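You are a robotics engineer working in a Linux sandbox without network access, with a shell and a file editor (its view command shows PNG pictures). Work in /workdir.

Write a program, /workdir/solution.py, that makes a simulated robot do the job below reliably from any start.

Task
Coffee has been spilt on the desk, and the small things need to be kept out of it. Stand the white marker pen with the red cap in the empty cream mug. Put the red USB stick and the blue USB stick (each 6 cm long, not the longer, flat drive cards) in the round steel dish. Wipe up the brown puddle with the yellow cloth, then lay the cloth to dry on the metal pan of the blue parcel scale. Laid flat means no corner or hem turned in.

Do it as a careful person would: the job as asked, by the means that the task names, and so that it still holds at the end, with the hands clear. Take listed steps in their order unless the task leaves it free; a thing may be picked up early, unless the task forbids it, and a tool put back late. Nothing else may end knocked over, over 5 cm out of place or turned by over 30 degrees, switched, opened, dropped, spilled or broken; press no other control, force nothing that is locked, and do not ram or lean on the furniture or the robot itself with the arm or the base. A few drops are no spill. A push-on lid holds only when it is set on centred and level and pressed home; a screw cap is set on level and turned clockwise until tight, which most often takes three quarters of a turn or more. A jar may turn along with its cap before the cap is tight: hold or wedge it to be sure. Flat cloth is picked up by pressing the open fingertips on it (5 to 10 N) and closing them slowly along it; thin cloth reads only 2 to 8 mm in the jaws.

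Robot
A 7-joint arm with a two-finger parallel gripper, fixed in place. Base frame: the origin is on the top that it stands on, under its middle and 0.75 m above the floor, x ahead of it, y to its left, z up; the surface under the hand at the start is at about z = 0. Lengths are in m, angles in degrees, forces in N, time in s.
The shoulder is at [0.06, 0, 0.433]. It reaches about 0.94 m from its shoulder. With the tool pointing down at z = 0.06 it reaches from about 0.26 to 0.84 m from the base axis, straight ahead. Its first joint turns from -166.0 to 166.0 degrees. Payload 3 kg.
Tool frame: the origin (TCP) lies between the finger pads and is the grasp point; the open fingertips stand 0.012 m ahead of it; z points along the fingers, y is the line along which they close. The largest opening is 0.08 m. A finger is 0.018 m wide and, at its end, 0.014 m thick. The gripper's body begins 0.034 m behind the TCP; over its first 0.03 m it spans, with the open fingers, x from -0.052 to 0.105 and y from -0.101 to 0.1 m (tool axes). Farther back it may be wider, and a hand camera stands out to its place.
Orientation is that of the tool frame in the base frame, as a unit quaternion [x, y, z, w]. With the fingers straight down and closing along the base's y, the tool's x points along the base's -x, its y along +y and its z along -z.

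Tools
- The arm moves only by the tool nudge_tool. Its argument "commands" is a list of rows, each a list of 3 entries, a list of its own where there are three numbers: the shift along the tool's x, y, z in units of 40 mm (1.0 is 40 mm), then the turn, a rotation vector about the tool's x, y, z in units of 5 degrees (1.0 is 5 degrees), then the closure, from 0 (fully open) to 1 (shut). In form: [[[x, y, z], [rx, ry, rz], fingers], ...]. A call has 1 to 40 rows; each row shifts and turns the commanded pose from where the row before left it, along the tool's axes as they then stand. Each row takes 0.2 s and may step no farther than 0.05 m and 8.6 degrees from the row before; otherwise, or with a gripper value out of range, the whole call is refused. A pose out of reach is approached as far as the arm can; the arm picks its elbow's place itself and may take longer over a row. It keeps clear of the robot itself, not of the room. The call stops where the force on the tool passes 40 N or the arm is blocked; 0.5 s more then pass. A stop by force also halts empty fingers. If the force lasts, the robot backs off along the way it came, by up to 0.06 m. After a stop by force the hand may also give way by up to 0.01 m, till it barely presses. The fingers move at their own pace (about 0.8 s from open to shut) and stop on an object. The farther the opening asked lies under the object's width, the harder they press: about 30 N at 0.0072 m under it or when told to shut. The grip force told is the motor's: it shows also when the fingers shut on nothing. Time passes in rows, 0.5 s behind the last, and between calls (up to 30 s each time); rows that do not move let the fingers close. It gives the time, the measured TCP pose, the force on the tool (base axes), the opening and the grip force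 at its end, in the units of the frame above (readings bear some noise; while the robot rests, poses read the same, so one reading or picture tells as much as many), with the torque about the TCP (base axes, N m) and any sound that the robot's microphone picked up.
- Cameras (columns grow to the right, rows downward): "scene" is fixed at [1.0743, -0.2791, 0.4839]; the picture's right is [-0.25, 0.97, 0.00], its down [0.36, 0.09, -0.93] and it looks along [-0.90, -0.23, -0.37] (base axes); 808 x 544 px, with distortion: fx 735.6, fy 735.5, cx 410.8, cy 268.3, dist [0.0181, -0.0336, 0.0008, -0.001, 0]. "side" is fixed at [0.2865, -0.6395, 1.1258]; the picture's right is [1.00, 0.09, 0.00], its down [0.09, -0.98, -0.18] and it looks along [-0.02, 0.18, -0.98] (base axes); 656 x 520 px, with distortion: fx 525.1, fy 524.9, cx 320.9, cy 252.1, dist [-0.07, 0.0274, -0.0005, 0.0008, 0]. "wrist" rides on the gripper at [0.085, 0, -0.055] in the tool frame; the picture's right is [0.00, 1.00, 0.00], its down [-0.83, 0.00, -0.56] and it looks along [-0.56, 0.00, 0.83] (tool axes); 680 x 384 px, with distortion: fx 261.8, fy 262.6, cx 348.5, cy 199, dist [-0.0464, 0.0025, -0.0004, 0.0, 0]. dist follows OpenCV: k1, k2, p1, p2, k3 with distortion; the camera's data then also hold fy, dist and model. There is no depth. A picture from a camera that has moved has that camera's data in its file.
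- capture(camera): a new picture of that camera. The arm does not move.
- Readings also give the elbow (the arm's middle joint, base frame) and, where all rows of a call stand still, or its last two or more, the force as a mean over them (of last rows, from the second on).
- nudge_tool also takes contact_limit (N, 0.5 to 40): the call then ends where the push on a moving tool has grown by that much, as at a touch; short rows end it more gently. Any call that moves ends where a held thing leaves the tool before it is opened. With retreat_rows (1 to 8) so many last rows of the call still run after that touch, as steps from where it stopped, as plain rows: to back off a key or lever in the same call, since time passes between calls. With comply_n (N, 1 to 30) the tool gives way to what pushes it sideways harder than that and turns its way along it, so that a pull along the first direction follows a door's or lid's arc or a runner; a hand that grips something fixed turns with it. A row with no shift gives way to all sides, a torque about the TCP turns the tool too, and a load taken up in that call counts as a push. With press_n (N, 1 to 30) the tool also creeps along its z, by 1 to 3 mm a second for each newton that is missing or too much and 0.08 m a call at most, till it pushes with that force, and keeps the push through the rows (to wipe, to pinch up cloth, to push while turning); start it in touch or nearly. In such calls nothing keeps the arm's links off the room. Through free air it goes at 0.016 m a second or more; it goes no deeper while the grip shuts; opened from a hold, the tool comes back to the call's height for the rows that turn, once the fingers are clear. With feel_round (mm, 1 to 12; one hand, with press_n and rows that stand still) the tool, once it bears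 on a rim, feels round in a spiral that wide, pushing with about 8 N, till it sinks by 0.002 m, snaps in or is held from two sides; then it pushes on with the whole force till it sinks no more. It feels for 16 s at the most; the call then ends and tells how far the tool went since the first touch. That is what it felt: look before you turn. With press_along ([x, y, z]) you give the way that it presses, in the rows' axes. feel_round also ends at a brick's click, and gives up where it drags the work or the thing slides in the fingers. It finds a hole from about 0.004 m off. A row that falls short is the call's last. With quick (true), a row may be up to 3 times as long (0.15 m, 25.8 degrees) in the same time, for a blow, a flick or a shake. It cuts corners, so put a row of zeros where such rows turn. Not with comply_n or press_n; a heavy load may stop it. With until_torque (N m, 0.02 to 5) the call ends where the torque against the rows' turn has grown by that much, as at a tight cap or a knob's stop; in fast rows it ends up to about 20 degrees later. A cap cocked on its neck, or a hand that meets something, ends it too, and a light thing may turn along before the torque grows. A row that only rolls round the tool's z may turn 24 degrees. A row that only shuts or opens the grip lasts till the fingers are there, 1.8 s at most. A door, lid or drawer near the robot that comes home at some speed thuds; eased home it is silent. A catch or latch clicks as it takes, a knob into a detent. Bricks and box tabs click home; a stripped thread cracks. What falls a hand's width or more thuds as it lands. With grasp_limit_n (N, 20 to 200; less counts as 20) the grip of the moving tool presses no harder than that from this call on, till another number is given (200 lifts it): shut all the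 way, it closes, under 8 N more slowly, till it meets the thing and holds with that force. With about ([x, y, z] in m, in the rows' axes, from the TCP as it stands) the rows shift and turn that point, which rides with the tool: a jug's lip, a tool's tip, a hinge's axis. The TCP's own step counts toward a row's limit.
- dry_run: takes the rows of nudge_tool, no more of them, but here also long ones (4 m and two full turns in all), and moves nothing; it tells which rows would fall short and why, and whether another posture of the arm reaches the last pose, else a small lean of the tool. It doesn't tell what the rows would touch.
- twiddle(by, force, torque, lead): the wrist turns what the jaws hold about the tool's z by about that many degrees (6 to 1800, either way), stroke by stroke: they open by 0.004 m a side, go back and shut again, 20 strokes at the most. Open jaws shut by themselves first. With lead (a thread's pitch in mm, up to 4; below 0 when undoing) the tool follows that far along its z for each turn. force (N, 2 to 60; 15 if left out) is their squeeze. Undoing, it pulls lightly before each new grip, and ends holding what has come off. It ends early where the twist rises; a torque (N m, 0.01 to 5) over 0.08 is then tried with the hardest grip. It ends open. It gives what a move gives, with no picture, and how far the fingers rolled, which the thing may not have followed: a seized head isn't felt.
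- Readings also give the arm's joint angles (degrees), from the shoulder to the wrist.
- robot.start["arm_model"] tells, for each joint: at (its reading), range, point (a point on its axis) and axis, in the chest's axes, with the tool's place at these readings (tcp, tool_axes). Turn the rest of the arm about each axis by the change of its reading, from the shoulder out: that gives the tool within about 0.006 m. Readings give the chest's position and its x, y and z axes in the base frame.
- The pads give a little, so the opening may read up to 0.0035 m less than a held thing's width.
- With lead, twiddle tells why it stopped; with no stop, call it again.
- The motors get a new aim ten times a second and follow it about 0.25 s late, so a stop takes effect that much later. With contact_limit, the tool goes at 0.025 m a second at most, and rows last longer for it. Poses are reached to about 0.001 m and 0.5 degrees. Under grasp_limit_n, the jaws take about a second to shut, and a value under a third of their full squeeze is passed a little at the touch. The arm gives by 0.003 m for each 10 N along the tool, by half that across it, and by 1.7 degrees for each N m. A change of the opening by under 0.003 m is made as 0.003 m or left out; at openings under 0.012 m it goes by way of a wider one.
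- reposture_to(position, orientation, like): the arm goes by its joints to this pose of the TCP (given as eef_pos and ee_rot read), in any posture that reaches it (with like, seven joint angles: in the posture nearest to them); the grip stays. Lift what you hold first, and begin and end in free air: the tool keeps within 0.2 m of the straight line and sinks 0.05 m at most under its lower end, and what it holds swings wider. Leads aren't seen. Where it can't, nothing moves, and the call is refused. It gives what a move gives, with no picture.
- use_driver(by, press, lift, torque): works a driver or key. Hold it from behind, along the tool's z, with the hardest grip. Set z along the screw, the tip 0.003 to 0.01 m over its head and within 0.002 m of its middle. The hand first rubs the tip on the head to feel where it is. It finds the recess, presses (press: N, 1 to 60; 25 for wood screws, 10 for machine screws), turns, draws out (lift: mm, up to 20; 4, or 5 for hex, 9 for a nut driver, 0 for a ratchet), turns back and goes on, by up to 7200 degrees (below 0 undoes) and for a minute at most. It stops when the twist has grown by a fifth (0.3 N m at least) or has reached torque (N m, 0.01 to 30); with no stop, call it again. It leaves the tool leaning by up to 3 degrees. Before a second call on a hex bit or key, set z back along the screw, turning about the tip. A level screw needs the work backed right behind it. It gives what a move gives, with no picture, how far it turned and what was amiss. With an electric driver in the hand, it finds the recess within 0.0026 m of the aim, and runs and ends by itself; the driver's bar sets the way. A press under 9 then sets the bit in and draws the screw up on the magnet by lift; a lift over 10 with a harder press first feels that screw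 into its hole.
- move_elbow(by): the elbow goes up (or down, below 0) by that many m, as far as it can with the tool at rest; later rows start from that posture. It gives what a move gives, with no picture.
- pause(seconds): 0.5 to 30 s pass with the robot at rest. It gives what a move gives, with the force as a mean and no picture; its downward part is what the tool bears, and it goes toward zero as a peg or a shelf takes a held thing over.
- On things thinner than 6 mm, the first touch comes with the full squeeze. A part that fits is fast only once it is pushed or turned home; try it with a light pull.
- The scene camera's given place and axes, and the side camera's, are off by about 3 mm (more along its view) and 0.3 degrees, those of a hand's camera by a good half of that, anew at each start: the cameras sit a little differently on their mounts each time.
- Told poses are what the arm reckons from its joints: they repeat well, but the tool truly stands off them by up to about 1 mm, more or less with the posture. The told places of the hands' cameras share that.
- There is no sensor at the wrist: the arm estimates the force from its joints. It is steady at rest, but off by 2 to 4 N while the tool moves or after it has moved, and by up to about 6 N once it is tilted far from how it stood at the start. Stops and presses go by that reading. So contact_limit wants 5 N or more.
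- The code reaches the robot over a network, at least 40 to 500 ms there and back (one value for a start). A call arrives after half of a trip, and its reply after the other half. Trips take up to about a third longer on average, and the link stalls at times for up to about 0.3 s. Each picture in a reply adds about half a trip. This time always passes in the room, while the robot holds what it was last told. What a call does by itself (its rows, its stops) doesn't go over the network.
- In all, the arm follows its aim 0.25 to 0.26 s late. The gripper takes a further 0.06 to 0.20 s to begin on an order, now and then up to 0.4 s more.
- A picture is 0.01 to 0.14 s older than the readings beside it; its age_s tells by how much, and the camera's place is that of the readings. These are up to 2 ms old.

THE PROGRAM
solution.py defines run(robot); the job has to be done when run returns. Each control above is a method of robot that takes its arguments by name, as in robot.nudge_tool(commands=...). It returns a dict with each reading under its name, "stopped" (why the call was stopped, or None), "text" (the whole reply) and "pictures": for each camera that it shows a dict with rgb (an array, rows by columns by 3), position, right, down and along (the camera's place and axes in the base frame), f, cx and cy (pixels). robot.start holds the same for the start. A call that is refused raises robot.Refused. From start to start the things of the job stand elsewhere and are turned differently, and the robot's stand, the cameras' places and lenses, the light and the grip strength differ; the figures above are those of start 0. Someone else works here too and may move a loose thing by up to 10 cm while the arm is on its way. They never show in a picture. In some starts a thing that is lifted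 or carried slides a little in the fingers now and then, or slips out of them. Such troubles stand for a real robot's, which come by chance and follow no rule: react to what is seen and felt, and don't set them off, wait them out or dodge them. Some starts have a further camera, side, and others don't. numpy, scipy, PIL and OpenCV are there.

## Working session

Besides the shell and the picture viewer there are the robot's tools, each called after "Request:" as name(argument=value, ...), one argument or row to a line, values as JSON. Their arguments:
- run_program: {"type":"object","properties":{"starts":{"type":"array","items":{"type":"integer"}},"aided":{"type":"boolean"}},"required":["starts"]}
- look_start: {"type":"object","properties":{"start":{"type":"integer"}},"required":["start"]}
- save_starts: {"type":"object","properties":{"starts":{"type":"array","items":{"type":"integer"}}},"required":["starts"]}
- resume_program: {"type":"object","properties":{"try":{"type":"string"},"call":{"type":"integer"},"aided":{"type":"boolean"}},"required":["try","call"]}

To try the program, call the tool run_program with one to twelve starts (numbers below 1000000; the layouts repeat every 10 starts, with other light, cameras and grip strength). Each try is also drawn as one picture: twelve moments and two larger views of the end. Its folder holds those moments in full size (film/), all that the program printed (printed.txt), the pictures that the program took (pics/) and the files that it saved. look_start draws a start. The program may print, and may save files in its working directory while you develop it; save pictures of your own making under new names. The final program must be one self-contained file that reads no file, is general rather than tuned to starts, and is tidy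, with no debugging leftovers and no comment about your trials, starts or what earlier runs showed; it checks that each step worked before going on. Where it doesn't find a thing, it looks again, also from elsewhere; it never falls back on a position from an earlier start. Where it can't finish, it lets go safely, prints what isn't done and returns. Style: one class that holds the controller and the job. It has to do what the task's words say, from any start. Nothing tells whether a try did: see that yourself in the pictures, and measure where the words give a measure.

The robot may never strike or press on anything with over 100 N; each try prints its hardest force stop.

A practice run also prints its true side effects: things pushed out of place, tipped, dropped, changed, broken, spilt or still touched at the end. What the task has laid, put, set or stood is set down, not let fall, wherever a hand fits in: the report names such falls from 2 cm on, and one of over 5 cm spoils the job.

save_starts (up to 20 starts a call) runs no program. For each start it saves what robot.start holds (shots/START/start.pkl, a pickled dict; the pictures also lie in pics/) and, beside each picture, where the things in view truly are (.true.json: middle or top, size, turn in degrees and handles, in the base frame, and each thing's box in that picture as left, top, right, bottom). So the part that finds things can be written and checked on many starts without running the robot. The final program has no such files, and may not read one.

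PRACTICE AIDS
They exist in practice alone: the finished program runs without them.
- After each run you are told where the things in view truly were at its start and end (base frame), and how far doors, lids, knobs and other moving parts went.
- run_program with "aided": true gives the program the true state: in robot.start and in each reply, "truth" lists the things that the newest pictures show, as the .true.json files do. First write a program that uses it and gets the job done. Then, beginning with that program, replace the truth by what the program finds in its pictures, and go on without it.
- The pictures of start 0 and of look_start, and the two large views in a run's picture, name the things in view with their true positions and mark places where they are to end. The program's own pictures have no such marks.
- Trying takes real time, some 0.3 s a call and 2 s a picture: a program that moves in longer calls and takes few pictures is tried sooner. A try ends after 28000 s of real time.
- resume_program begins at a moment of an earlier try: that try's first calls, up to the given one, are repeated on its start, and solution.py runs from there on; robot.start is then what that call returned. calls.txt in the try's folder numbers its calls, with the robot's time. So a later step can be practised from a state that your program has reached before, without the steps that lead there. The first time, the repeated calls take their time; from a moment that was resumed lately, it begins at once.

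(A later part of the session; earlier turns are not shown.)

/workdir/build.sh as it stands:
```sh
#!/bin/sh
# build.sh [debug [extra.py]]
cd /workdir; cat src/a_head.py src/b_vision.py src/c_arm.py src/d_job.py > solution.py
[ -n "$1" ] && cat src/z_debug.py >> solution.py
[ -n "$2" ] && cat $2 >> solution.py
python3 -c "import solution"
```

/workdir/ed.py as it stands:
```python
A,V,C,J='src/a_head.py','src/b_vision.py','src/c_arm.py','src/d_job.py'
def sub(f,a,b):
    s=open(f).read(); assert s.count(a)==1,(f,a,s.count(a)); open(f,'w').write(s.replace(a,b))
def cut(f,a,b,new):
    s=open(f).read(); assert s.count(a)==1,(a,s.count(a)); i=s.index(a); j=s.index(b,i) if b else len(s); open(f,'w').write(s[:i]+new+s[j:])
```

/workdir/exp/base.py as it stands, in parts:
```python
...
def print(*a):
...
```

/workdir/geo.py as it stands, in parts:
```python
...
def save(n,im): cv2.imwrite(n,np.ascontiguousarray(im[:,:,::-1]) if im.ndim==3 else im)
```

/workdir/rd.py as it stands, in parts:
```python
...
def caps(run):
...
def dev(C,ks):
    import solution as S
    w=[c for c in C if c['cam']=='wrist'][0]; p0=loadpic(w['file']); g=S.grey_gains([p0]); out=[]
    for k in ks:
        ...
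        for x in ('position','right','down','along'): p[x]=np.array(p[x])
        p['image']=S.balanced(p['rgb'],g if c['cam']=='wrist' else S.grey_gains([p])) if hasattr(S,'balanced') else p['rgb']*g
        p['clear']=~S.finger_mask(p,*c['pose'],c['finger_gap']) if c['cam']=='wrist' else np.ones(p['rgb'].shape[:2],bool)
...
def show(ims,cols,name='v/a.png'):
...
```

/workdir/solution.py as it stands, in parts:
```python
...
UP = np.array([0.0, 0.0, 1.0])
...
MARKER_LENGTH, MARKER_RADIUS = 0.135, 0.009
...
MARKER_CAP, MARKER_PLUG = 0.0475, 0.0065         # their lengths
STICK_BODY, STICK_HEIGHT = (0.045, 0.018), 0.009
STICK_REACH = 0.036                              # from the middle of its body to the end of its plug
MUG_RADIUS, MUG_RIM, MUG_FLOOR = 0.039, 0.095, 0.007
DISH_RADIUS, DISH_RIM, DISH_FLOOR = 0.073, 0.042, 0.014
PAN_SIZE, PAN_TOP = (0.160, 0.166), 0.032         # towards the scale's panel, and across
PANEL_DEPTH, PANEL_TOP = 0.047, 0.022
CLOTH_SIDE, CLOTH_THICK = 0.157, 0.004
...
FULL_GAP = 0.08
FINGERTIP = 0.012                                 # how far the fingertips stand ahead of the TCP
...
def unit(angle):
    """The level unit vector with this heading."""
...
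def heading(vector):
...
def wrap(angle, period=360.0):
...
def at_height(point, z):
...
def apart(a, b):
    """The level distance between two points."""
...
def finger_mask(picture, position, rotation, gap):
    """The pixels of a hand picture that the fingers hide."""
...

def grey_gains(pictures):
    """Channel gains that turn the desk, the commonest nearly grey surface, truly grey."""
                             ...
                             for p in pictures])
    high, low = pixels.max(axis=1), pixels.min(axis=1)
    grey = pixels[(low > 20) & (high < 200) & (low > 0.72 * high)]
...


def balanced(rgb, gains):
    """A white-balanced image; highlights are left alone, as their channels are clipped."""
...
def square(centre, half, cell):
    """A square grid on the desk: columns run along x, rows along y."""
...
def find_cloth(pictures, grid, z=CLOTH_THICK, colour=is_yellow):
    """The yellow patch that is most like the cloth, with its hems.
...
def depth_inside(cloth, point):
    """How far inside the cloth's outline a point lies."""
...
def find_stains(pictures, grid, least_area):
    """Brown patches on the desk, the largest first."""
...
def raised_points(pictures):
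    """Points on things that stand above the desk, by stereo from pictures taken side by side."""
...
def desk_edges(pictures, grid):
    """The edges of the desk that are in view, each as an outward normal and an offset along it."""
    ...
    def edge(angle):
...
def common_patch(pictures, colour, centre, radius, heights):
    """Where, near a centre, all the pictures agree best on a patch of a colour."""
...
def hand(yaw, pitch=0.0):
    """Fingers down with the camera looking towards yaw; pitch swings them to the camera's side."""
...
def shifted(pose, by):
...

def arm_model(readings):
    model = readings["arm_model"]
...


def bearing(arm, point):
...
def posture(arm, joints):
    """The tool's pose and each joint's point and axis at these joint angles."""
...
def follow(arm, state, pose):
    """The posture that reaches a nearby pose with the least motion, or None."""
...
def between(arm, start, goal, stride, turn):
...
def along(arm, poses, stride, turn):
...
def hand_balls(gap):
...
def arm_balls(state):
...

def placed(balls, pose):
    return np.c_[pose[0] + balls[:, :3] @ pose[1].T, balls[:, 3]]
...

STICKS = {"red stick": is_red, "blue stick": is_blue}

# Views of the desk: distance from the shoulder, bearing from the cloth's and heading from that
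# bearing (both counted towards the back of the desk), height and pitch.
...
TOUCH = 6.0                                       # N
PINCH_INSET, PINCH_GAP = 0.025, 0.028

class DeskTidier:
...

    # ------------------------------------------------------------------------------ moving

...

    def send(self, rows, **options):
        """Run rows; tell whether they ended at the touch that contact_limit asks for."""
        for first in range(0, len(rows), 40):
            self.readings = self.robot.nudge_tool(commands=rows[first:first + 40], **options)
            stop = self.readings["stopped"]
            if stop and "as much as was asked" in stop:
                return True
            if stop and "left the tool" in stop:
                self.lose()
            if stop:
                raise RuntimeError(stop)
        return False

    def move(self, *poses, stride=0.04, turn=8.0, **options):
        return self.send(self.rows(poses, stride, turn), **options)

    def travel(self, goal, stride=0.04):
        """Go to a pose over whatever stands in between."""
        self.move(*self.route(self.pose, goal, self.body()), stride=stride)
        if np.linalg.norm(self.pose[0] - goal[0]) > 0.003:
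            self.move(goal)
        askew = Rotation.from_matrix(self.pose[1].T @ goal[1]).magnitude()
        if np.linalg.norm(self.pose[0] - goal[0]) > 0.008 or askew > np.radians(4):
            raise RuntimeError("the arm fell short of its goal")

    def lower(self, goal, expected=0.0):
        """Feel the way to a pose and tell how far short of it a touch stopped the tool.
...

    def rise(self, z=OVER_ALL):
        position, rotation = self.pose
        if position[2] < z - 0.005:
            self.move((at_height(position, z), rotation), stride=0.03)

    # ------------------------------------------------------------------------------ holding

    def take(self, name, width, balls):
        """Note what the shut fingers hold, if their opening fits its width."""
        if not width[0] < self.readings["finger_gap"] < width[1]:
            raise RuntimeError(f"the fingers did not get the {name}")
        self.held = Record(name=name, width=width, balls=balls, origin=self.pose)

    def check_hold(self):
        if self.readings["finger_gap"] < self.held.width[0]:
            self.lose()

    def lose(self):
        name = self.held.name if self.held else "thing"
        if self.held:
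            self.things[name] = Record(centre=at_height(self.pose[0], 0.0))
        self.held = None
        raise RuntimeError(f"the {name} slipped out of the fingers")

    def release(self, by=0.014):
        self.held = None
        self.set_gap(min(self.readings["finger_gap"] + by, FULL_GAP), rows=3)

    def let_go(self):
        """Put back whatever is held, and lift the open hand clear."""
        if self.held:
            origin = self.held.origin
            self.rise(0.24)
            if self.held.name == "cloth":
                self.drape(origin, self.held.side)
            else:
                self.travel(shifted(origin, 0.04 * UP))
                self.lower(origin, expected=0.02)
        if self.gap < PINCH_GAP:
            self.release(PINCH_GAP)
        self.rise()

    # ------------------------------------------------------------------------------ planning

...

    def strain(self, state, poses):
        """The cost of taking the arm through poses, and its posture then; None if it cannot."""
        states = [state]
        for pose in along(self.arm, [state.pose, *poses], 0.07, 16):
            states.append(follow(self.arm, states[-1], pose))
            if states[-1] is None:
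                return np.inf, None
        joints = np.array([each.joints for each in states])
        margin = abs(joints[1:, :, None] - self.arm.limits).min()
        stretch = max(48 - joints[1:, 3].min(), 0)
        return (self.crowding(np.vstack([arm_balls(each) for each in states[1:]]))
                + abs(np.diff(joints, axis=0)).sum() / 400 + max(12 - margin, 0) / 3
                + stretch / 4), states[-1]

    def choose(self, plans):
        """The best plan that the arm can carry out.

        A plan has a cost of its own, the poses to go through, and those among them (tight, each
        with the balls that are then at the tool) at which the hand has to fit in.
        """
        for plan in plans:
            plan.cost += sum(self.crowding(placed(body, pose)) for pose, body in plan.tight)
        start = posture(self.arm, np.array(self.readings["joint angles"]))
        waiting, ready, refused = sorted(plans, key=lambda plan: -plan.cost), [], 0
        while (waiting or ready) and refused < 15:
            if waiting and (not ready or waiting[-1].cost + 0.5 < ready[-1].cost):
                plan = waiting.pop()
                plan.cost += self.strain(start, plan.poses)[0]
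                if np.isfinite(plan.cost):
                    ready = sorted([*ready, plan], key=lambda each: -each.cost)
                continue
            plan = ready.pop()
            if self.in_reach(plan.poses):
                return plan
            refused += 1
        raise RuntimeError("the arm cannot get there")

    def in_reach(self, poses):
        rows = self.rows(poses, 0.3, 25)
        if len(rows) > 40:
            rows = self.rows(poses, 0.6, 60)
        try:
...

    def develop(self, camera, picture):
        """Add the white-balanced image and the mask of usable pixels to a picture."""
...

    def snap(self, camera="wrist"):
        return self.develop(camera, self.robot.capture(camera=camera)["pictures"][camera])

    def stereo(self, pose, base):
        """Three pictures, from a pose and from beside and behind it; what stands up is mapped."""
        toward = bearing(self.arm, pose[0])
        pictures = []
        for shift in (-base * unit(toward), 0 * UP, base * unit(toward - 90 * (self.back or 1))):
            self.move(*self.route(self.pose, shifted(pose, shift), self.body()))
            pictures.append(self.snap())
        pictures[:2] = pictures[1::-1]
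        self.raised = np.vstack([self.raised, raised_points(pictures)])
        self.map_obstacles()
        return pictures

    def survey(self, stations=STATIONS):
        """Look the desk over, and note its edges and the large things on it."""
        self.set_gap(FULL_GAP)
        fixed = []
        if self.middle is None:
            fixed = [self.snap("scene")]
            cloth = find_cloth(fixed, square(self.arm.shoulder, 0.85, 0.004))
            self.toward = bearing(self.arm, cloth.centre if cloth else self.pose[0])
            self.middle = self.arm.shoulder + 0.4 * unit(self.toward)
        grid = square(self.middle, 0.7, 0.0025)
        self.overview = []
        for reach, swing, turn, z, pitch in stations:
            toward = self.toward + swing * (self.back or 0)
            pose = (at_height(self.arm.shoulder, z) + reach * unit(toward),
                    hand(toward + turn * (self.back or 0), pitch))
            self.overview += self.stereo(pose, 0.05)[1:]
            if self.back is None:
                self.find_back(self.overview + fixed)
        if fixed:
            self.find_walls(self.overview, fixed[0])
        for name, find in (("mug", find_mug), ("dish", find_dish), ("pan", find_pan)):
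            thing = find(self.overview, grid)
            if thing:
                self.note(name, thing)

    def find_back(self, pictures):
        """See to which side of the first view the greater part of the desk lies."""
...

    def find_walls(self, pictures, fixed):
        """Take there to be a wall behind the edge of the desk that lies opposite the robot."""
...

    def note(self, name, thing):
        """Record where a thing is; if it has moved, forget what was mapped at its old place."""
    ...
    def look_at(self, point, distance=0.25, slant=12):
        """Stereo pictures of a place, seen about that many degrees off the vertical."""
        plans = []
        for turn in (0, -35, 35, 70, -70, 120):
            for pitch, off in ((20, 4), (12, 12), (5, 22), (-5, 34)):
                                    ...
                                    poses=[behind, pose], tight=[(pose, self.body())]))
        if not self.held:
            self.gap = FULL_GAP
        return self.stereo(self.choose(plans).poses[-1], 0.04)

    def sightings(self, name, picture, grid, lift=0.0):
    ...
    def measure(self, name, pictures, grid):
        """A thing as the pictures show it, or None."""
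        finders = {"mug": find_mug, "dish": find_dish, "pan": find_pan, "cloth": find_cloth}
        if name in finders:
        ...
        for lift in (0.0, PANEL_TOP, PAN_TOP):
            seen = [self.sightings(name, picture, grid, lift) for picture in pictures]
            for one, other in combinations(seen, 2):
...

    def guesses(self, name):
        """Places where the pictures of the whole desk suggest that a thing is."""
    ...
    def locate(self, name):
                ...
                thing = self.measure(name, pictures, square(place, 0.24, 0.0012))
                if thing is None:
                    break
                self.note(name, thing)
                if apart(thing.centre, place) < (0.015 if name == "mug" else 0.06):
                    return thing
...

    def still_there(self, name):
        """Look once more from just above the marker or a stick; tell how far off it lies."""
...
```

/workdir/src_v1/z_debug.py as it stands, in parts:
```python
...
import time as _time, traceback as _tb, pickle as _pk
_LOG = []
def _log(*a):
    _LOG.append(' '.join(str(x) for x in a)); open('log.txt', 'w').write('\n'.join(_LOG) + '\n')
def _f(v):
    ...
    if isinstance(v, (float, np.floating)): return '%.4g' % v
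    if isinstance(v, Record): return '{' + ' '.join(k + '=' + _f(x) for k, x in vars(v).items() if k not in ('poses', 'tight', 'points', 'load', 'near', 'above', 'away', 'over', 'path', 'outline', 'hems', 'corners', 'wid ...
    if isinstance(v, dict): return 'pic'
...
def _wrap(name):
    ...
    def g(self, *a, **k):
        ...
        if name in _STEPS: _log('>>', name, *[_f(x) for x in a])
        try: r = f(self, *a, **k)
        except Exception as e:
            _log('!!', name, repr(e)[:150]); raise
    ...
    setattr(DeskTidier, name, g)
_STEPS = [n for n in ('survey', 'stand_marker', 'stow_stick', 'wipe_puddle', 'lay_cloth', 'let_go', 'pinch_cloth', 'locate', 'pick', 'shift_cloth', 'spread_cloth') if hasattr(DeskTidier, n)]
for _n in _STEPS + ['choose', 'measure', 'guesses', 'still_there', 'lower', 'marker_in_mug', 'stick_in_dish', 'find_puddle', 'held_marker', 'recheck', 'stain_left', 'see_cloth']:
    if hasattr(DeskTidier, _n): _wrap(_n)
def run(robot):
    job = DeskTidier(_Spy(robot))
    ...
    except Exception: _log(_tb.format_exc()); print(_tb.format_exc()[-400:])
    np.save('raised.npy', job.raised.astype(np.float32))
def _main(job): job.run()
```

```bash
cd /workdir
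python3 - <<'E'
from ed import *
cut(J,'PINCH_INSET, PINCH_GAP = ','    # ------------------------------------------------------------------------------ moving','''PINCH_INSET, PINCH_GAP = 0.025, 0.028             # where and how the cloth is picked up
SLIDE_GAP = 0.05                                  # opening of the fingers that slide it
OVERSHOOT = 0.025                                 # it is laid this much too far, and drawn back
FLAT = 0.91                                       # least spread of a cloth that lies flat


class DeskTidier:
    """Drives the arm and does the job. A step that goes wrong raises RuntimeError."""

    def __init__(self, robot):
        self.robot = robot
        self.readings = robot.start
        self.arm = arm_model(robot.start)
        self.gap = FULL_GAP          # the opening asked of the fingers
        self.held = None             # what is in the fingers
        self.handled = set()         # all that has been in them
        self.chosen = None           # the last pose of the plan being carried out
        self.failed = []             # those of plans that went wrong
        self.bumps = 0               # how often the arm has run into something
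        self.mount = None            # one hand picture with the tool's pose, to place the fingers
        self.gains = {}              # white balance of each camera
        self.overview = []           # pictures of the whole desk
        self.toward = None           # the cloth's bearing at the start
        self.middle = None           # of the part of the desk that the job is on
        self.back = None             # +1 if the back of the desk lies anticlockwise, else -1
        self.edges, self.walls = [], []
        self.things = {}             # where each thing was last seen
        self.dry_side = None         # the heading of the cloth's driest hem
        self.raised = np.zeros((0, 3))
        self.obstacles = None
        self.map_obstacles()

''')
cut(J,'    def send(','    def move(','''    def send(self, rows, **options):
        """Run rows; tell whether they ended at the touch that contact_limit asks for."""
        for part in (rows[first:first + 40] for first in range(0, len(rows), 40)):
            self.readings = self.robot.nudge_tool(commands=part, **options)
            stop = self.readings["stopped"]
            if stop and "as much as was asked" in stop:
                return True
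            if stop and "left the tool" in stop:
                self.lose()
            if stop:
                self.back_off(part[:int((re.findall(r"row (\\d+)", stop) or [1])[0])])
                raise RuntimeError("the arm ran into something")
        return False

    def back_off(self, rows):
        """Undo the last of the rows that ended in a bump."""
        self.bumps += 1
        self.readings = self.robot.nudge_tool(commands=[
            [[-x for x in shift], [-x for x in turn], grip] for shift, turn, grip in rows[:-3:-1]])

''')
cut(J,'    def travel(','    def lower(','''    def travel(self, goal, stride=0.04):
        """Go to a pose over whatever stands in between."""
        self.move(*self.route(self.pose, goal, self.body()), stride=stride)
        if not alike(self.pose, goal, 0.003, 2):
            self.move(goal)
        if not alike(self.pose, goal, 0.008, 4):
            raise RuntimeError("the arm fell short of its goal")
        self.check_hold()

''')
cut(J,'    def rise(','    # ------------------------------------------------------------------------------ planning','''    def rise(self, z=OVER_ALL):
        position, rotation = self.pose
        if position[2] < z - 0.005:
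            self.move((at_height(position, z), rotation), stride=0.03)

    def raise_elbow(self):
        """The elbow sags sideways as the hand turns; right it where there is room overhead."""
        outward = bearing(self.arm, self.pose[0])
        sag = abs((self.readings["elbow"] - self.arm.shoulder) @ unit(outward + 90))
        free = all(wall.offset - self.pose[0] @ wall.normal > SHELF.depth + 0.05
                   for wall in self.walls)
        if sag > 0.07 and free:
            try:
                self.readings = self.robot.move_elbow(by=0.15)
            except self.robot.Refused:
                return

    # ------------------------------------------------------------------------------ holding

    def take(self, name, width, balls):
        """Note what the shut fingers hold, if their opening fits its width."""
        if not width[0] < self.readings["finger_gap"] < width[1]:
            raise RuntimeError(f"the fingers did not get the {name}")
        self.held = Record(name=name, width=width, balls=balls, origin=self.pose)
        self.handled.add(name)

    def check_hold(self):
        if self.held and self.readings["finger_gap"] < self.held.width[0]:
            self.lose()

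    def lose(self):
        name = self.held.name if self.held else "thing"
        if self.held:
            self.things[name] = Record(centre=at_height(self.pose[0], 0.0))
        self.held = None
        raise RuntimeError(f"the {name} slipped out of the fingers")

    def release(self, by):
        self.held = None
        self.set_gap(min(self.readings["finger_gap"] + by, FULL_GAP), rows=3)

    def let_go(self):
        """Put back whatever is held, and lift the open hand clear."""
        if self.held:
            origin = self.held.origin
            self.rise(0.24 if self.held.name == "marker" else OVER_ALL)
            if self.held.name == "cloth":
                first, *rest = drape(origin, self.held.side)
                self.travel(first, stride=0.025)
                self.move(*rest, stride=0.015)
            else:
                below = self.pose[0][2] - placed(self.held.balls, (self.pose[0], origin[1]))[:, 2]
                self.travel(shifted(origin, (0.03 + below.max()) * UP), stride=0.03)
                self.lower(origin, expected=0.006)
        if self.gap < PINCH_GAP:
            self.release(0.02)
        self.rise()

''')
cut(J,'    def choose(','    def in_reach(','''    def choose(self, plans):
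        """The best plan that the arm can carry out, shunning those like one that has failed.

        A plan has a cost of its own, the poses to go through, and those among them (tight, each
        with the balls that are then at the tool) at which the hand has to fit in.
        """
        waiting, ready, refused = list(plans), [], 0
        for plan in waiting:
            plan.cost += sum(self.crowding(placed(body, pose)) for pose, body in plan.tight)
            plan.cost += sum(2.0 for pose in self.failed if alike(pose, plan.poses[-1], 0.02, 15))
        waiting.sort(key=lambda plan: -plan.cost)
        start = posture(self.arm, np.array(self.readings["joint angles"]))
        while (waiting or ready) and refused < 30:
            if waiting and (not ready or waiting[-1].cost + 0.5 < ready[-1].cost):
                plan = waiting.pop()
                plan.cost += self.strain(start, plan.poses)
                if np.isfinite(plan.cost):
                    ready = sorted([*ready, plan], key=lambda each: -each.cost)
                continue
            plan = ready.pop()
            if self.in_reach(plan.poses):
                self.chosen = plan.poses[-1]
                return plan
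            refused += 1
        raise RuntimeError("the arm cannot get there")

''')
cut(J,'    def strain(','    def choose(','''    def strain(self, state, poses):
        """The cost of taking the arm from a posture through poses; infinite if it cannot."""
        states = [state]
        for pose in along(self.arm, [state.pose, *poses], 0.07, 16):
            states.append(follow(self.arm, states[-1], pose))
            if states[-1] is None:
                return np.inf
        joints = np.array([each.joints for each in states])
        margin = abs(joints[1:, :, None] - self.arm.limits).min()
        stretch = max(48 - joints[1:, 3].min(), 0)
        return (self.crowding(np.vstack([arm_balls(each) for each in states[1:]]))
                + abs(np.diff(joints, axis=0)).sum() / 400 + max(12 - margin, 0) / 3 + stretch / 4)

''')
cut(J,'    def develop(','    def find_back(','''    def snap(self, camera="wrist"):
        """A new picture, with its white-balanced image and the mask of its usable pixels."""
        picture = dict(self.robot.capture(camera=camera)["pictures"][camera])
        if camera not in self.gains:
            self.gains[camera] = grey_gains(picture["rgb"])
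        picture["image"] = balanced(picture["rgb"], self.gains[camera])
        picture["clear"] = np.ones(picture["rgb"].shape[:2], bool)
        if camera == "wrist":
            self.mount = self.mount or (picture, *self.pose)
            picture["clear"] = ~finger_mask(*self.mount, self.readings["finger_gap"])
        return picture

    def stereo(self, pose, base):
        """Three pictures, from a pose and from beside and behind it; what stands up is mapped."""
        toward = bearing(self.arm, pose[0])
        pictures = []
        if not self.held:
            self.gap = FULL_GAP
        for shift in (-base * unit(toward), 0 * UP, base * unit(toward - 90 * (self.back or 1))):
            self.move(*self.route(self.pose, shifted(pose, shift), self.body()))
            self.check_hold()
            pictures.append(self.snap())
        self.raise_elbow()
        pictures[:2] = pictures[1::-1]
        self.raised = np.vstack([self.raised, raised_points(pictures)])
        self.map_obstacles()
        return pictures

    def get_bearings(self):
        """Without leaving the place, see in which direction the cloth lies."""
        grid = square(self.arm.shoulder, 0.85, 0.004)
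        position = self.pose[0]
        pictures = [self.snap("scene"), self.snap()]
        self.toward = bearing(self.arm, position)
        for turn in (0, 60, -60):
            if turn:
                self.move((position, hand(self.toward + turn)))
                pictures.append(self.snap())
            seen = [find_cloth([picture], grid, colour=is_lemon) for picture in pictures]
            if any(seen):
                cloth = min(filter(None, seen), key=lambda each: each.misfit)
                self.toward = bearing(self.arm, cloth.centre)
                break
        self.middle = self.arm.shoulder + 0.4 * unit(self.toward)
        return pictures

    def survey(self, stations=STATIONS):
        """Look the desk over, and note its edges and the large things on it."""
        first = [] if self.walls else self.get_bearings()
        self.rise()
        pictures = []
        for reach, swing, turn, z, pitch in stations:
            plans = []
            for less, down in product((0, 8, 16), (0, 0.03)):
                toward = self.toward + (swing - less) * (self.back or 0)
                pose = (at_height(self.arm.shoulder, z - down) + reach * unit(toward),
                        hand(toward + turn * (self.back or 0), pitch))
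                plans.append(Record(cost=less / 2 + 60 * down, poses=[pose],
                                    tight=[(pose, self.body())]))
            pictures += self.stereo(self.choose(plans).poses[-1], 0.05)[1:]
            self.overview = pictures
            if self.back is None:
                self.find_back(pictures + first)
            if first:
                self.find_walls(pictures + first)
        for name in ("mug", "dish", "pan"):
            thing = self.measure(name, pictures, square(self.middle, 0.7, 0.0025))
            if thing and not self.is_known(name, thing):
                self.note(name, thing)

''')
cut(J,'    def find_walls(','    def note(','''    def find_walls(self, pictures):
        """Take there to be a wall behind the back edge of the desk."""
        self.edges = desk_edges(pictures, square(self.middle, 0.8, 0.003))
        rear = unit(self.toward + 90 * self.back)
        self.walls = [edge for edge in self.edges if edge.normal @ rear > 0.7]

    def overhang(self, points):
        """The share of points that lie beyond the desk."""
        return sum((np.asarray(points) @ edge.normal > edge.offset).mean() for edge in self.edges)

    def is_known(self, name, thing):
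        return name in self.things and apart(self.things[name].centre, thing.centre) < 0.012

''')
sub(J,'''        if not self.held:
            self.gap = FULL_GAP
        return self.stereo(self.choose(plans).poses[-1], 0.04)
''','''        pictures = self.stereo(self.choose(plans).poses[-1], 0.04)
        for name in ("mug", "dish"):
            thing = FINDERS[name](pictures, square(point, 0.25, 0.002))
            if thing and thing.score > 0.5 and not self.is_known(name, thing):
                self.note(name, thing)
        return pictures
''')
sub(J,'''        plans = []
        for turn in (0, -35, 35''','''        self.rise(OVER_ALL - 0.05)
        plans = []
        for turn in (0, -35, 35''')
sub(J,'STICKS = {"red stick": is_red, "blue stick": is_blue}\n','STICKS = {"red stick": is_red, "blue stick": is_blue}\nFINDERS = {"mug": find_mug, "dish": find_dish, "pan": find_pan}\n')
cut(J,'        finders = {"mug"','            seen = [self.sightings','''        if name in FINDERS:
            return FINDERS[name](pictures, grid)
        if name == "cloth":
            cloth = find_cloth(pictures, grid)
            if cloth and self.on_pan(cloth.centre):
                return find_cloth(pictures, grid, PAN_TOP + CLOTH_THICK)
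            return cloth
        best = None
        for lift in (0.0, DISH_FLOOR, PANEL_TOP, PAN_TOP, DISH_RIM):
''')
sub(J,'    def guesses(','''    def on_pan(self, point):
        pan = self.things.get("pan")
        return pan is not None and all(abs((point - pan.centre) @ unit(pan.yaw + turn)) < size / 2
                                       for turn, size in zip((0, 90), PAN_SIZE))

    def guesses(''')
sub(J,'''                if thing is None:
                    break
''','''                if thing is None:
                    self.failed.append(self.chosen)
                    break
''')
cut(J,'    def still_there(',None,'''    def recheck(self, name):
        """Look once more at the mug, the dish or the pan; tell how far it is from where it was."""
        before = self.things[name].centre
        picture = self.snap()
        thing = self.measure(name, [picture], square(before, 0.2, 0.0015))
        if thing and self.is_known(name, thing):
            self.note(name, thing)
            return thing.centre - before, picture
        return None, picture

    # ------------------------------------------------------------------------------ picking up

    def still_there(self, name):
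        """Look once more from just above the marker or a stick; tell how far off it lies."""
        thing = self.things[name]
        seen = self.sightings(name, self.snap(), square(thing.centre, 0.1, 0.0007), thing.lift)
        for sighting in seen:
            if (apart(sighting.centre, thing.centre) < 0.01
                    and abs(wrap(sighting.yaw - thing.yaw, 180)) < 8):
                return at_height(sighting.centre - thing.centre, 0.0) * sighting.whole
        self.chosen = None
        raise RuntimeError(f"the {name} is not where it was")

    def pick(self, name, plan):
        """Carry out a grasp and lift the thing a little."""
        self.gap = plan.gap
        self.travel(plan.above)
        if self.lower(plan.near) > 0.004:
            raise RuntimeError(f"the hand met something on its way to the {name}")
        if self.lower(shifted(plan.grasp, self.still_there(name))) > 0.005:
            raise RuntimeError(f"the hand met something on its way to the {name}")
        self.set_gap(0.0)
        self.take(name, plan.width, plan.load)
        self.move(plan.near, plan.above, stride=0.02)
        self.check_hold()

    # ------------------------------------------------------------------------------ the marker

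    def marker_grasps(self, marker):
        """Slanted grasps near either end, from which the marker can be swung upright."""
        for end, reds in ((180, (MARKER_PLUG, MARKER_CAP)), (0, (MARKER_CAP, MARKER_PLUG))):
            outward = unit(marker.yaw + end)
            tip = marker.centre + MARKER_LENGTH / 2 * outward
            for (yaw, pitch, cost), inset in product(
                    ((180, 32, 0.0), (180, 22, 1.5), (180, 14, 4.0), (0, -14, 6.0)), (0.024, 0.03)):
                plan = grasp_plan(tip - (MARKER_LENGTH - inset) * outward, marker.lift,
                                  marker.yaw + end + yaw, pitch, 0.042)
                plan.cost = cost + (end == 0) + (inset > 0.024)
                position, rotation = plan.grasp
                plan.grip = Record(tip=rotation.T @ (tip - position), axis=rotation.T @ outward,
                                   reds=reds)
                plan.width, plan.load = (0.012, 0.026), marker_balls(plan.grip)
                yield plan

    def marker_stands(self, grip):
        """Ways to stand the held marker in the mug, each with a pose that shows the mug first."""
        mug = self.things["mug"]
        upright = -np.degrees(np.arctan2(grip.axis[0], grip.axis[2]))
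        halfway = at_height(mug.centre, (MUG_RIM + MUG_FLOOR) / 2)
        for lean, yaw, side in product((8, 15), range(0, 360, 20), (-90, 90)):
            rotation = hand(yaw, upright - lean * np.sign(upright))
            down = rotation @ grip.axis
            foot = halfway + down * (MUG_FLOOR - halfway[2]) / down[2]
            stand = (foot - rotation @ grip.tip, rotation)
            over = (at_height(mug.centre, MUG_RIM + 0.025) - rotation @ grip.tip, rotation)
            retreat = np.interp(upright, (-75, -20), (0.15, 0.0))
            peek = shifted(over, 0.055 * unit(yaw + side) - retreat * unit(yaw))
            away = shifted(stand, 0.02 * UP - 0.06 * rotation[:, 2])
            yield Record(cost=lean / 10, peek=peek, over=over, stand=stand, away=away,
                         poses=[peek, over, stand, away],
                         tight=[(peek, self.body()), (stand, hand_balls(0.04)[4:])])

    def bring_marker(self, grip):
        """Carry the marker to the mug, allowing for either of them having moved on the way."""
        for _ in range(4):
            self.held.balls = marker_balls(grip)
            plan = self.choose(self.marker_stands(grip))
            self.travel(plan.peek, stride=0.03)
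            shift, picture = self.recheck("mug")
            now = marker_in_hand(picture, self.pose, grip)
            if np.linalg.norm(now.tip - grip.tip) > 0.012:
                grip = now
            elif shift is not None:
                return [shifted(pose, shift / 2) for pose in (plan.over, plan.stand, plan.away)]
            if shift is None:
                self.failed.append(self.chosen)
                self.locate("mug")
        raise RuntimeError("the marker could not be lined up with the mug")

    def stand_marker(self):
        if "marker" in self.handled and self.marker_in_mug():
            return
        self.locate("mug")
        grasp = self.choose(self.marker_grasps(self.locate("marker")))
        self.pick("marker", grasp)
        for _ in range(3):
            over, stand, away = self.bring_marker(grasp.grip)
            self.travel(over, stride=0.03)
            short = self.lower(shifted(stand, -0.014 * UP), expected=0.022)
            if short < 0.045 and mug_in_view(self.snap(), self.things["mug"].centre):
                break
            self.failed.append(self.chosen)
            self.move(shifted(over, 0.01 * UP), stride=0.02)
        else:
            raise RuntimeError("the marker did not go into the mug")
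        self.move(shifted(self.pose, 0.002 * UP))
        self.release(0.022)
        self.move(away, stride=0.012)
        self.rise(0.2)
        if not self.marker_in_mug():
            raise RuntimeError("the marker is not in the mug")

    def marker_in_mug(self):
        pictures = self.look_at(self.things["mug"].centre, 0.2)
        top = common_patch(pictures, is_red, self.things["mug"].centre, 0.08,
                           np.arange(0.1, 0.15, 0.008))
        if top:
            self.note("standing marker", top)
        return top is not None

    # ------------------------------------------------------------------------------ the sticks

    def stick_grasps(self, stick):
        """Grasps across the stick; askew or end to end where the hand has no room for those."""
        ways = ((0, 0.036, 0), (-18, 0.042, 2), (18, 0.042, 2), (-34, 0.05, 6), (34, 0.05, 6),
                (90, FULL_GAP, 20))
        for (skew, gap, cost), pitch, half in product(ways, (0, -12, 12, 24), (0, 180)):
            yaw = stick.yaw + skew + half
            plan = grasp_plan(stick.centre, stick.lift, yaw, pitch, gap)
            plan.cost = cost + (pitch / 12) ** 2
            plan.width = (0.04, 0.064) if skew == 90 else (0.005, 0.026)
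            lengthwise = plan.grasp[1].T @ unit(yaw - 90 * (skew == 90))
            plan.load = np.array([np.r_[out * (STICK_REACH - 0.009) * lengthwise + 0.008 * UP, 0.009]
                                  for out in np.linspace(-1, 1, 5)])
            yield plan

    def stick_rests(self, grasp):
        """Ways to lay the held stick to one side of the dish, clear of one that is there."""
        dish = self.things["dish"]
        others = [slab(thing.centre, thing.yaw, (-STICK_REACH, STICK_REACH), (-0.009, 0.009), 0)
                  for name, thing in self.things.items() if name.startswith("stowed")]
        body = self.body(self.readings["finger_gap"] + 0.01, grasp.load)
        for yaw, pitch, side in product(range(0, 360, 15), {0, grasp.pitch / 2, grasp.pitch},
                                        (-115, -90, -65, 65, 90, 115)):
            rotation = hand(yaw, pitch)
            stick = placed(grasp.load, (0 * UP, rotation))
            offset = 0.023 * unit(heading(stick[-1] - stick[0]) + side) - stick[2, :3]
            z = DISH_FLOOR + STICK_HEIGHT / 2 + 0.002 - stick[:, 2].min()
            rest = (at_height(dish.centre + offset, z), rotation)
            cost = abs(grasp.pitch - pitch) / 12 + 3 * abs(unit(side)[0])
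            if others:
                low = placed(np.vstack([body[[0, 2]], grasp.load]), rest)
                room = cKDTree(np.vstack(others)[:, :2]).query(low[:, :2])[0].min() - 0.009
                cost += max(0.008 - room, 0) / 0.0015
            over = shifted(rest, 0.055 * UP)
            yield Record(cost=cost, rest=rest, over=over, poses=[over, rest], tight=[(rest, body)])

    def stow_stick(self, name):
        if "dish" not in self.things:
            self.locate("dish")
        if name in self.handled and self.stick_in_dish(name):
            return
        grasp = self.choose(self.stick_grasps(self.locate(name)))
        self.pick(name, grasp)
        for leeway in (0.006, 0.006, 0.014, 0.014):
            plan = self.choose(self.stick_rests(grasp))
            self.travel(plan.over, stride=0.03)
            shift, _ = self.recheck("dish")
            if shift is None:
                self.failed.append(self.chosen)
                self.locate("dish")
                continue
            if self.lower(shifted(plan.rest, shift - 0.008 * UP), expected=0.011) < 0.008 + leeway:
                break
            self.failed.append(self.chosen)
            self.move(plan.over, stride=0.02)
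        else:
            raise RuntimeError(f"the {name} did not get down into the dish")
        self.move(shifted(self.pose, 0.001 * UP))
        self.release(0.01)
        self.move(shifted(plan.over, shift), stride=0.02)
        if not self.stick_in_dish(name):
            raise RuntimeError(f"the {name} is not in the dish")

    def stick_in_dish(self, name):
        pictures = self.look_at(self.things["dish"].centre)
        patch = common_patch(pictures, STICKS[name], self.things["dish"].centre, 0.064,
                             [DISH_FLOOR + STICK_HEIGHT])
        if patch is None or patch.area < 300e-6:
            return False
        self.note("stowed " + name, patch)
        return True

    # ------------------------------------------------------------------------------ the cloth

    def slides(self, cloth, centre, goal, turn):
        """Ways to slide the cloth's centre to a goal and turn it, drawing it by its leading part."""
        lead = heading(goal - centre)
        z = cloth.centre[2] + FINGERTIP
        body = hand_balls(SLIDE_GAP)[4:]
        for ahead, skew, pitch in product((0.05, 0.035, 0.015), range(0, 360, 15), (0, -10, 10)):
            grip = centre + ahead * unit(lead)
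            finger = (SLIDE_GAP / 2 + 0.007) * unit(lead + skew + 90)
            if min(depth_inside(cloth, grip + side * finger) for side in (-1, 1)) < 0.014:
                continue
            start = (at_height(grip, z), hand(lead + skew, pitch))
            end = (at_height(goal + ahead * unit(lead + turn), z), hand(lead + skew + turn, pitch))
            above = shifted(start, 0.04 * UP)
            yield Record(cost=1.5 * abs(unit(skew)[1]) + abs(pitch) / 6 + 80 * (0.05 - ahead),
                         above=above, start=start, end=end, poses=[above, start, end],
                         tight=[(start, body), (end, body)])

    def slide_cloth(self, cloth, centre, goal, turn=0.0):
        """Press the open fingertips on the cloth and draw it along."""
        plan = self.choose(self.slides(cloth, centre, goal, turn))
        self.gap = SLIDE_GAP
        self.travel(plan.above)
        if self.lower(shifted(plan.start, -0.01 * UP), expected=0.014) > 0.024:
            raise RuntimeError("the hand met something on its way to the cloth")
        self.move((at_height(plan.end[0], self.pose[0][2]), plan.end[1]), stride=0.008, turn=3.0,
                  press_n=6)
        self.move(shifted(self.pose, 0.05 * UP), stride=0.02)

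    def pinch_cloth(self, cloth):
        """Pick the cloth up by the middle of a hem, the driest if it can, and let it hang.

        side is +1 if the rest of the cloth then trails along the tool's y axis, and else -1.
        """
        plans = []
        for hem, side, pitch in product(cloth.hems, (-1, 1), (0, -8, 8)):
            outward = unit(hem.outward)
            spots = cloth.points - hem.middle[:2]
            beside = spots[abs(spots @ unit(hem.outward + 90)[:2]) < 0.01]
            grip = hem.middle + ((beside @ outward[:2]).max(initial=-0.05) - PINCH_INSET) * outward
            z = PAN_TOP * self.on_pan(grip) + CLOTH_THICK + FINGERTIP
            pinch = (at_height(grip, z), hand(hem.outward + 90 * side, pitch))
            above = shifted(pinch, 0.04 * UP)
            wet = 0 if self.dry_side is None else abs(wrap(hem.outward - self.dry_side))
            plans.append(Record(cost=wet / 20 + 150 * abs(hem.length - CLOTH_SIDE) + abs(pitch) / 2,
                                pinch=pinch, above=above, side=side, trail=-outward,
                                poses=[above, pinch], tight=[(pinch, hand_balls(PINCH_GAP)[4:])]))
        plan = self.choose(plans)
        self.gap = PINCH_GAP
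        self.travel(plan.above)
        self.lower(shifted(plan.pinch, -0.01 * UP), expected=0.014)
        self.set_gap(PINCH_GAP, rows=2, press_n=7)
        self.set_gap(0.0, rows=8, press_n=7)
        self.take("cloth", (0.001, 0.02), np.array([(x, 0, z, 0.025) for x in (-0.05, 0, 0.05)
                                                    for z in (0.05, 0.09, 0.13)]))
        self.held.side = plan.side
        self.move(shifted(plan.pinch, 0.04 * plan.trail + 0.09 * UP),
                  shifted(plan.pinch, 0.07 * plan.trail + 0.18 * UP), stride=0.025)
        self.check_hold()

    def stains_at(self, place, least_area):
        """The brown patches about a place on the desk, and the pictures that show them."""
        pictures = self.look_at(place, slant=22)
        cloth = find_cloth(pictures, square(place, 0.3, 0.002))
        return [stain for stain in find_stains(pictures, square(place, 0.1, 0.001), least_area)
                if not self.overhang([stain.centre]) and apart(stain.centre, place) < 0.07
                and not (cloth and depth_inside(cloth, stain.centre) > -0.008)]

    def find_puddle(self):
        for stations in (None, STATIONS, MORE_STATIONS):
            if stations:
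                self.survey(stations)
            stains = find_stains(self.overview, square(self.middle, 0.6, 0.002), 200e-6)
            stains.sort(key=lambda stain: self.overhang([stain.centre]))
            for stain in stains[:3]:
                close = self.stains_at(stain.centre, 200e-6)
                if close:
                    return close[0]
        raise RuntimeError("the puddle is nowhere to be seen")

    def wipe_puddle(self):
        """Draw the cloth over the puddle and off it again until nothing of it shows."""
        if "puddle" not in self.things:
            self.things["puddle"] = self.find_puddle()
        stain = puddle = self.things["puddle"]
        pan = self.locate("pan")
        for _ in range(4):
            cloth = self.locate("cloth")
            hem = min(cloth.hems, key=lambda each: apart(each.middle, stain.centre))
            turn = wrap(pan.yaw - hem.outward, 90)
            ahead = unit(hem.outward + turn)
            self.dry_side = heading(-ahead)
            far = ((stain.points - stain.centre[:2]) @ ahead[:2]).max()
            self.slide_cloth(cloth, cloth.centre, stain.centre + (far - 0.05) * ahead, turn)
            cloth = self.locate("cloth")
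            near = ((puddle.points - cloth.centre[:2]) @ ahead[:2]).min()
            self.slide_cloth(cloth, cloth.centre,
                             cloth.centre + (near - CLOTH_SIDE / 2 - 0.012) * ahead)
            left = self.stains_at(puddle.centre, 30e-6)
            if not left:
                return
            stain = left[0]
        raise RuntimeError("some of the puddle is left")

    def drapes(self):
        """Ways to lay the hanging cloth on the pan, a little past its middle."""
        pan, side = self.things["pan"], self.held.side
        for turn, pitch, beyond in product((180, 90, -90, 0), (0, -10, 10), (OVERSHOOT, 0.01)):
            lead = pan.yaw + turn
            end = (pan.centre + (0.042 + beyond) * unit(lead) + (FINGERTIP + CLOTH_THICK) * UP,
                   hand(lead + 90 * side, pitch))
            poses = drape(end, side)
            yield Record(cost=3.0 * (turn != 180) + abs(pitch) / 5 + 1.5 * (beyond < OVERSHOOT),
                         lead=lead, poses=poses,
                         tight=[(pose, hand_balls(PINCH_GAP)[4:]) for pose in poses[2::3]])

    def drape_on_pan(self):
        for last in (False, False, True):
            plan = self.choose(self.drapes())
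            self.travel(plan.poses[0], stride=0.025)
            pan = self.things["pan"]
            seen = self.measure("pan", [self.snap()], square(pan.centre, 0.2, 0.0015))
            if last or not seen or self.is_known("pan", seen):
                break
            self.note("pan", seen)
        self.move(*plan.poses[1:], stride=0.015)
        self.check_hold()
        self.release(PINCH_GAP)
        self.move(shifted(self.pose, 0.06 * UP), stride=0.015)
        self.dry_side = plan.lead
        self.things["cloth"] = Record(centre=pan.centre)

    def centre_cloth(self, cloth):
        """Draw the cloth square onto the pan; tell whether it lay so already."""
        pan = self.things["pan"]
        hem = max(cloth.hems, key=lambda each: min(each.length, 0.95 * CLOTH_SIDE)
                  - 0.3 * apart(each.middle, pan.centre))
        centre = hem.middle - CLOTH_SIDE / 2 * unit(hem.outward)
        turn = wrap(pan.yaw - hem.outward, 90)
        if apart(centre, pan.centre) < 0.007 and abs(turn) < 4:
            return True
        self.slide_cloth(cloth, centre, pan.centre, turn)
        self.things["cloth"] = Record(centre=pan.centre)
        return False

    def lay_cloth(self):
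        if "pan" not in self.things:
            self.locate("pan")
        self.pinch_cloth(self.locate("cloth"))
        self.drape_on_pan()
        for _ in range(3):
            cloth = self.locate("cloth")
            if not self.on_pan(cloth.centre) or self.centre_cloth(cloth):
                break
        else:
            cloth = self.locate("cloth")
        if cloth.spread < FLAT or apart(cloth.centre, self.things["pan"].centre) > 0.015:
            self.chosen = None
            raise RuntimeError("the cloth does not lie flat on the pan")

    # ------------------------------------------------------------------------------ the whole

    def attempt(self, step, *arguments):
        """Do a step, beginning it again after each trouble; tell whether it worked."""
        for _ in range(6):
            if self.bumps >= 3:
                break
            try:
                step(*arguments)
                return True
            except (RuntimeError, self.robot.Refused) as trouble:
                print(f"Trouble: {trouble}.")
            if self.chosen is not None:
                self.failed.append(self.chosen)
            self.recover()
        return False

    def recover(self):
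        for _ in range(2):
            try:
                self.let_go()
                return
            except (RuntimeError, self.robot.Refused) as trouble:
                print(f"Trouble in letting go: {trouble}.")

    def run(self):
        steps = [("look the desk over", self.survey),
                 ("stand the marker in the mug", self.stand_marker),
                 ("put the red USB stick in the dish", self.stow_stick, "red stick"),
                 ("put the blue USB stick in the dish", self.stow_stick, "blue stick"),
                 ("wipe up the puddle", self.wipe_puddle),
                 ("lay the cloth flat on the scale", self.lay_cloth)]
        undone = [text for text, *step in steps if not self.attempt(*step)]
        print("Not done: " + "; ".join(undone) + "." if undone else "The job is done.")


def run(robot):
    DeskTidier(robot).run()
''')
sub(C,'def arm_model(','''def alike(a, b, distance, angle):
    """Whether two poses are within a distance and an angle of each other."""
    return (np.linalg.norm(a[0] - b[0]) < distance
            and (a[1] * b[1]).sum() > 1 + 2 * np.cos(np.radians(angle)))


def grasp_plan(point, lift, yaw, pitch, gap):
    """A grasp with the pads about a point, and the fingertips just over a surface at height lift."""
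    rotation = hand(yaw, pitch)
    cos, sin, _ = unit(abs(pitch))
    z = lift + 0.0015 + FINGERTIP * cos + 0.009 * sin
    grasp = (point - rotation[:, 2] * (z - point[2]) / cos, rotation)
    near = shifted(grasp, 0.045 * UP)
    above = shifted(near, -0.03 * rotation[:, 2])
    return Record(grasp=grasp, near=near, above=above, gap=gap, pitch=pitch,
                  poses=[above, grasp, above], tight=[(grasp, hand_balls(gap))])


def drape(end, side):
    """Poses that take the cloth from hanging free to lying stretched out behind the pose end."""
    trail = unit(heading(side * end[1][:, 1]))
    return [shifted(end, back * trail + up * UP) for back, up in
            ((0.165, 0.15), (0.145, 0.106), (0.073, 0.066), (0.005, 0.044), (0, 0.03), (0, 0.006))]


def arm_model(''')
sub(C,'def placed(','''def marker_balls(grip):
    return np.array([np.r_[grip.tip - back * grip.axis, MARKER_RADIUS]
                     for back in np.linspace(MARKER_RADIUS, MARKER_LENGTH - MARKER_RADIUS, 9)])


def placed(''')
cut(V,'def grey_gains','    high, low','''def grey_gains(rgb):
    """Channel gains that turn the desk, the commonest nearly grey surface, truly grey."""
    pixels = cv2.blur(rgb.astype(np.float32), (7, 7))[::6, ::6].reshape(-1, 3)
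''')
sub('rd.py','S.grey_gains([p0])',"S.grey_gains(p0['rgb'])"); sub('rd.py','S.grey_gains([p])',"S.grey_gains(p['rgb'])")
Z='src/z_debug.py'
sub(Z,"        try: r = f(self, *a, **k)\n","""        if name == 'choose' and getattr(a[0], '__name__', '') in ('marker_grasps', 'marker_stands', 'stick_grasps', 'stick_rests', 'slides', 'drapes'):
            _ST[self.robot.n] = _pk.dumps({x: (v if x != 'readings' else {y: z for y, z in v.items() if y != 'pictures'}) for x, v in vars(self).items() if x not in ('robot', 'mount', 'overview', 'obstacles', 'raised')} | {'obs': self.obstacles.data.astype(np.float16), 'fn': a[0].__name__, 'args': {x: v for x, v in a[0].gi_frame.f_locals.items() if x != 'self'}})
        try: r = f(self, *a, **k)
""")
sub(Z,"_LOG = []\n","_LOG = []; _ST = {}\n")
sub(Z,"    np.save('raised.npy'","    _pk.dump(_ST, open('states.pkl', 'wb'))\n    np.save('raised.npy'")
sub(Z,"'shift_cloth', 'spread_cloth')","'slide_cloth', 'drape_on_pan', 'bring_marker', 'spread_cloth')")
sub(Z,"'stain_left', 'see_cloth']","'stains_at', 'centre_cloth']")
sub(Z,"'corners', 'width'))","'corners', 'width', 'reds', 'trail', 'peek'))")
sub(Z,"def run(robot):","""_mih = marker_in_hand
def marker_in_hand(*a):
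    r = _mih(*a); _log('  = in_hand', _f(r)); return r
_miv = mug_in_view
def mug_in_view(*a):
    r = _miv(*a); _log('  = mug_in_view', r); return r
def run(robot):""")
E
./build.sh debug; python3 -m pyflakes solution.py 2>&1 | head -3
```

```text
python3.13: No module named pyflakes
```

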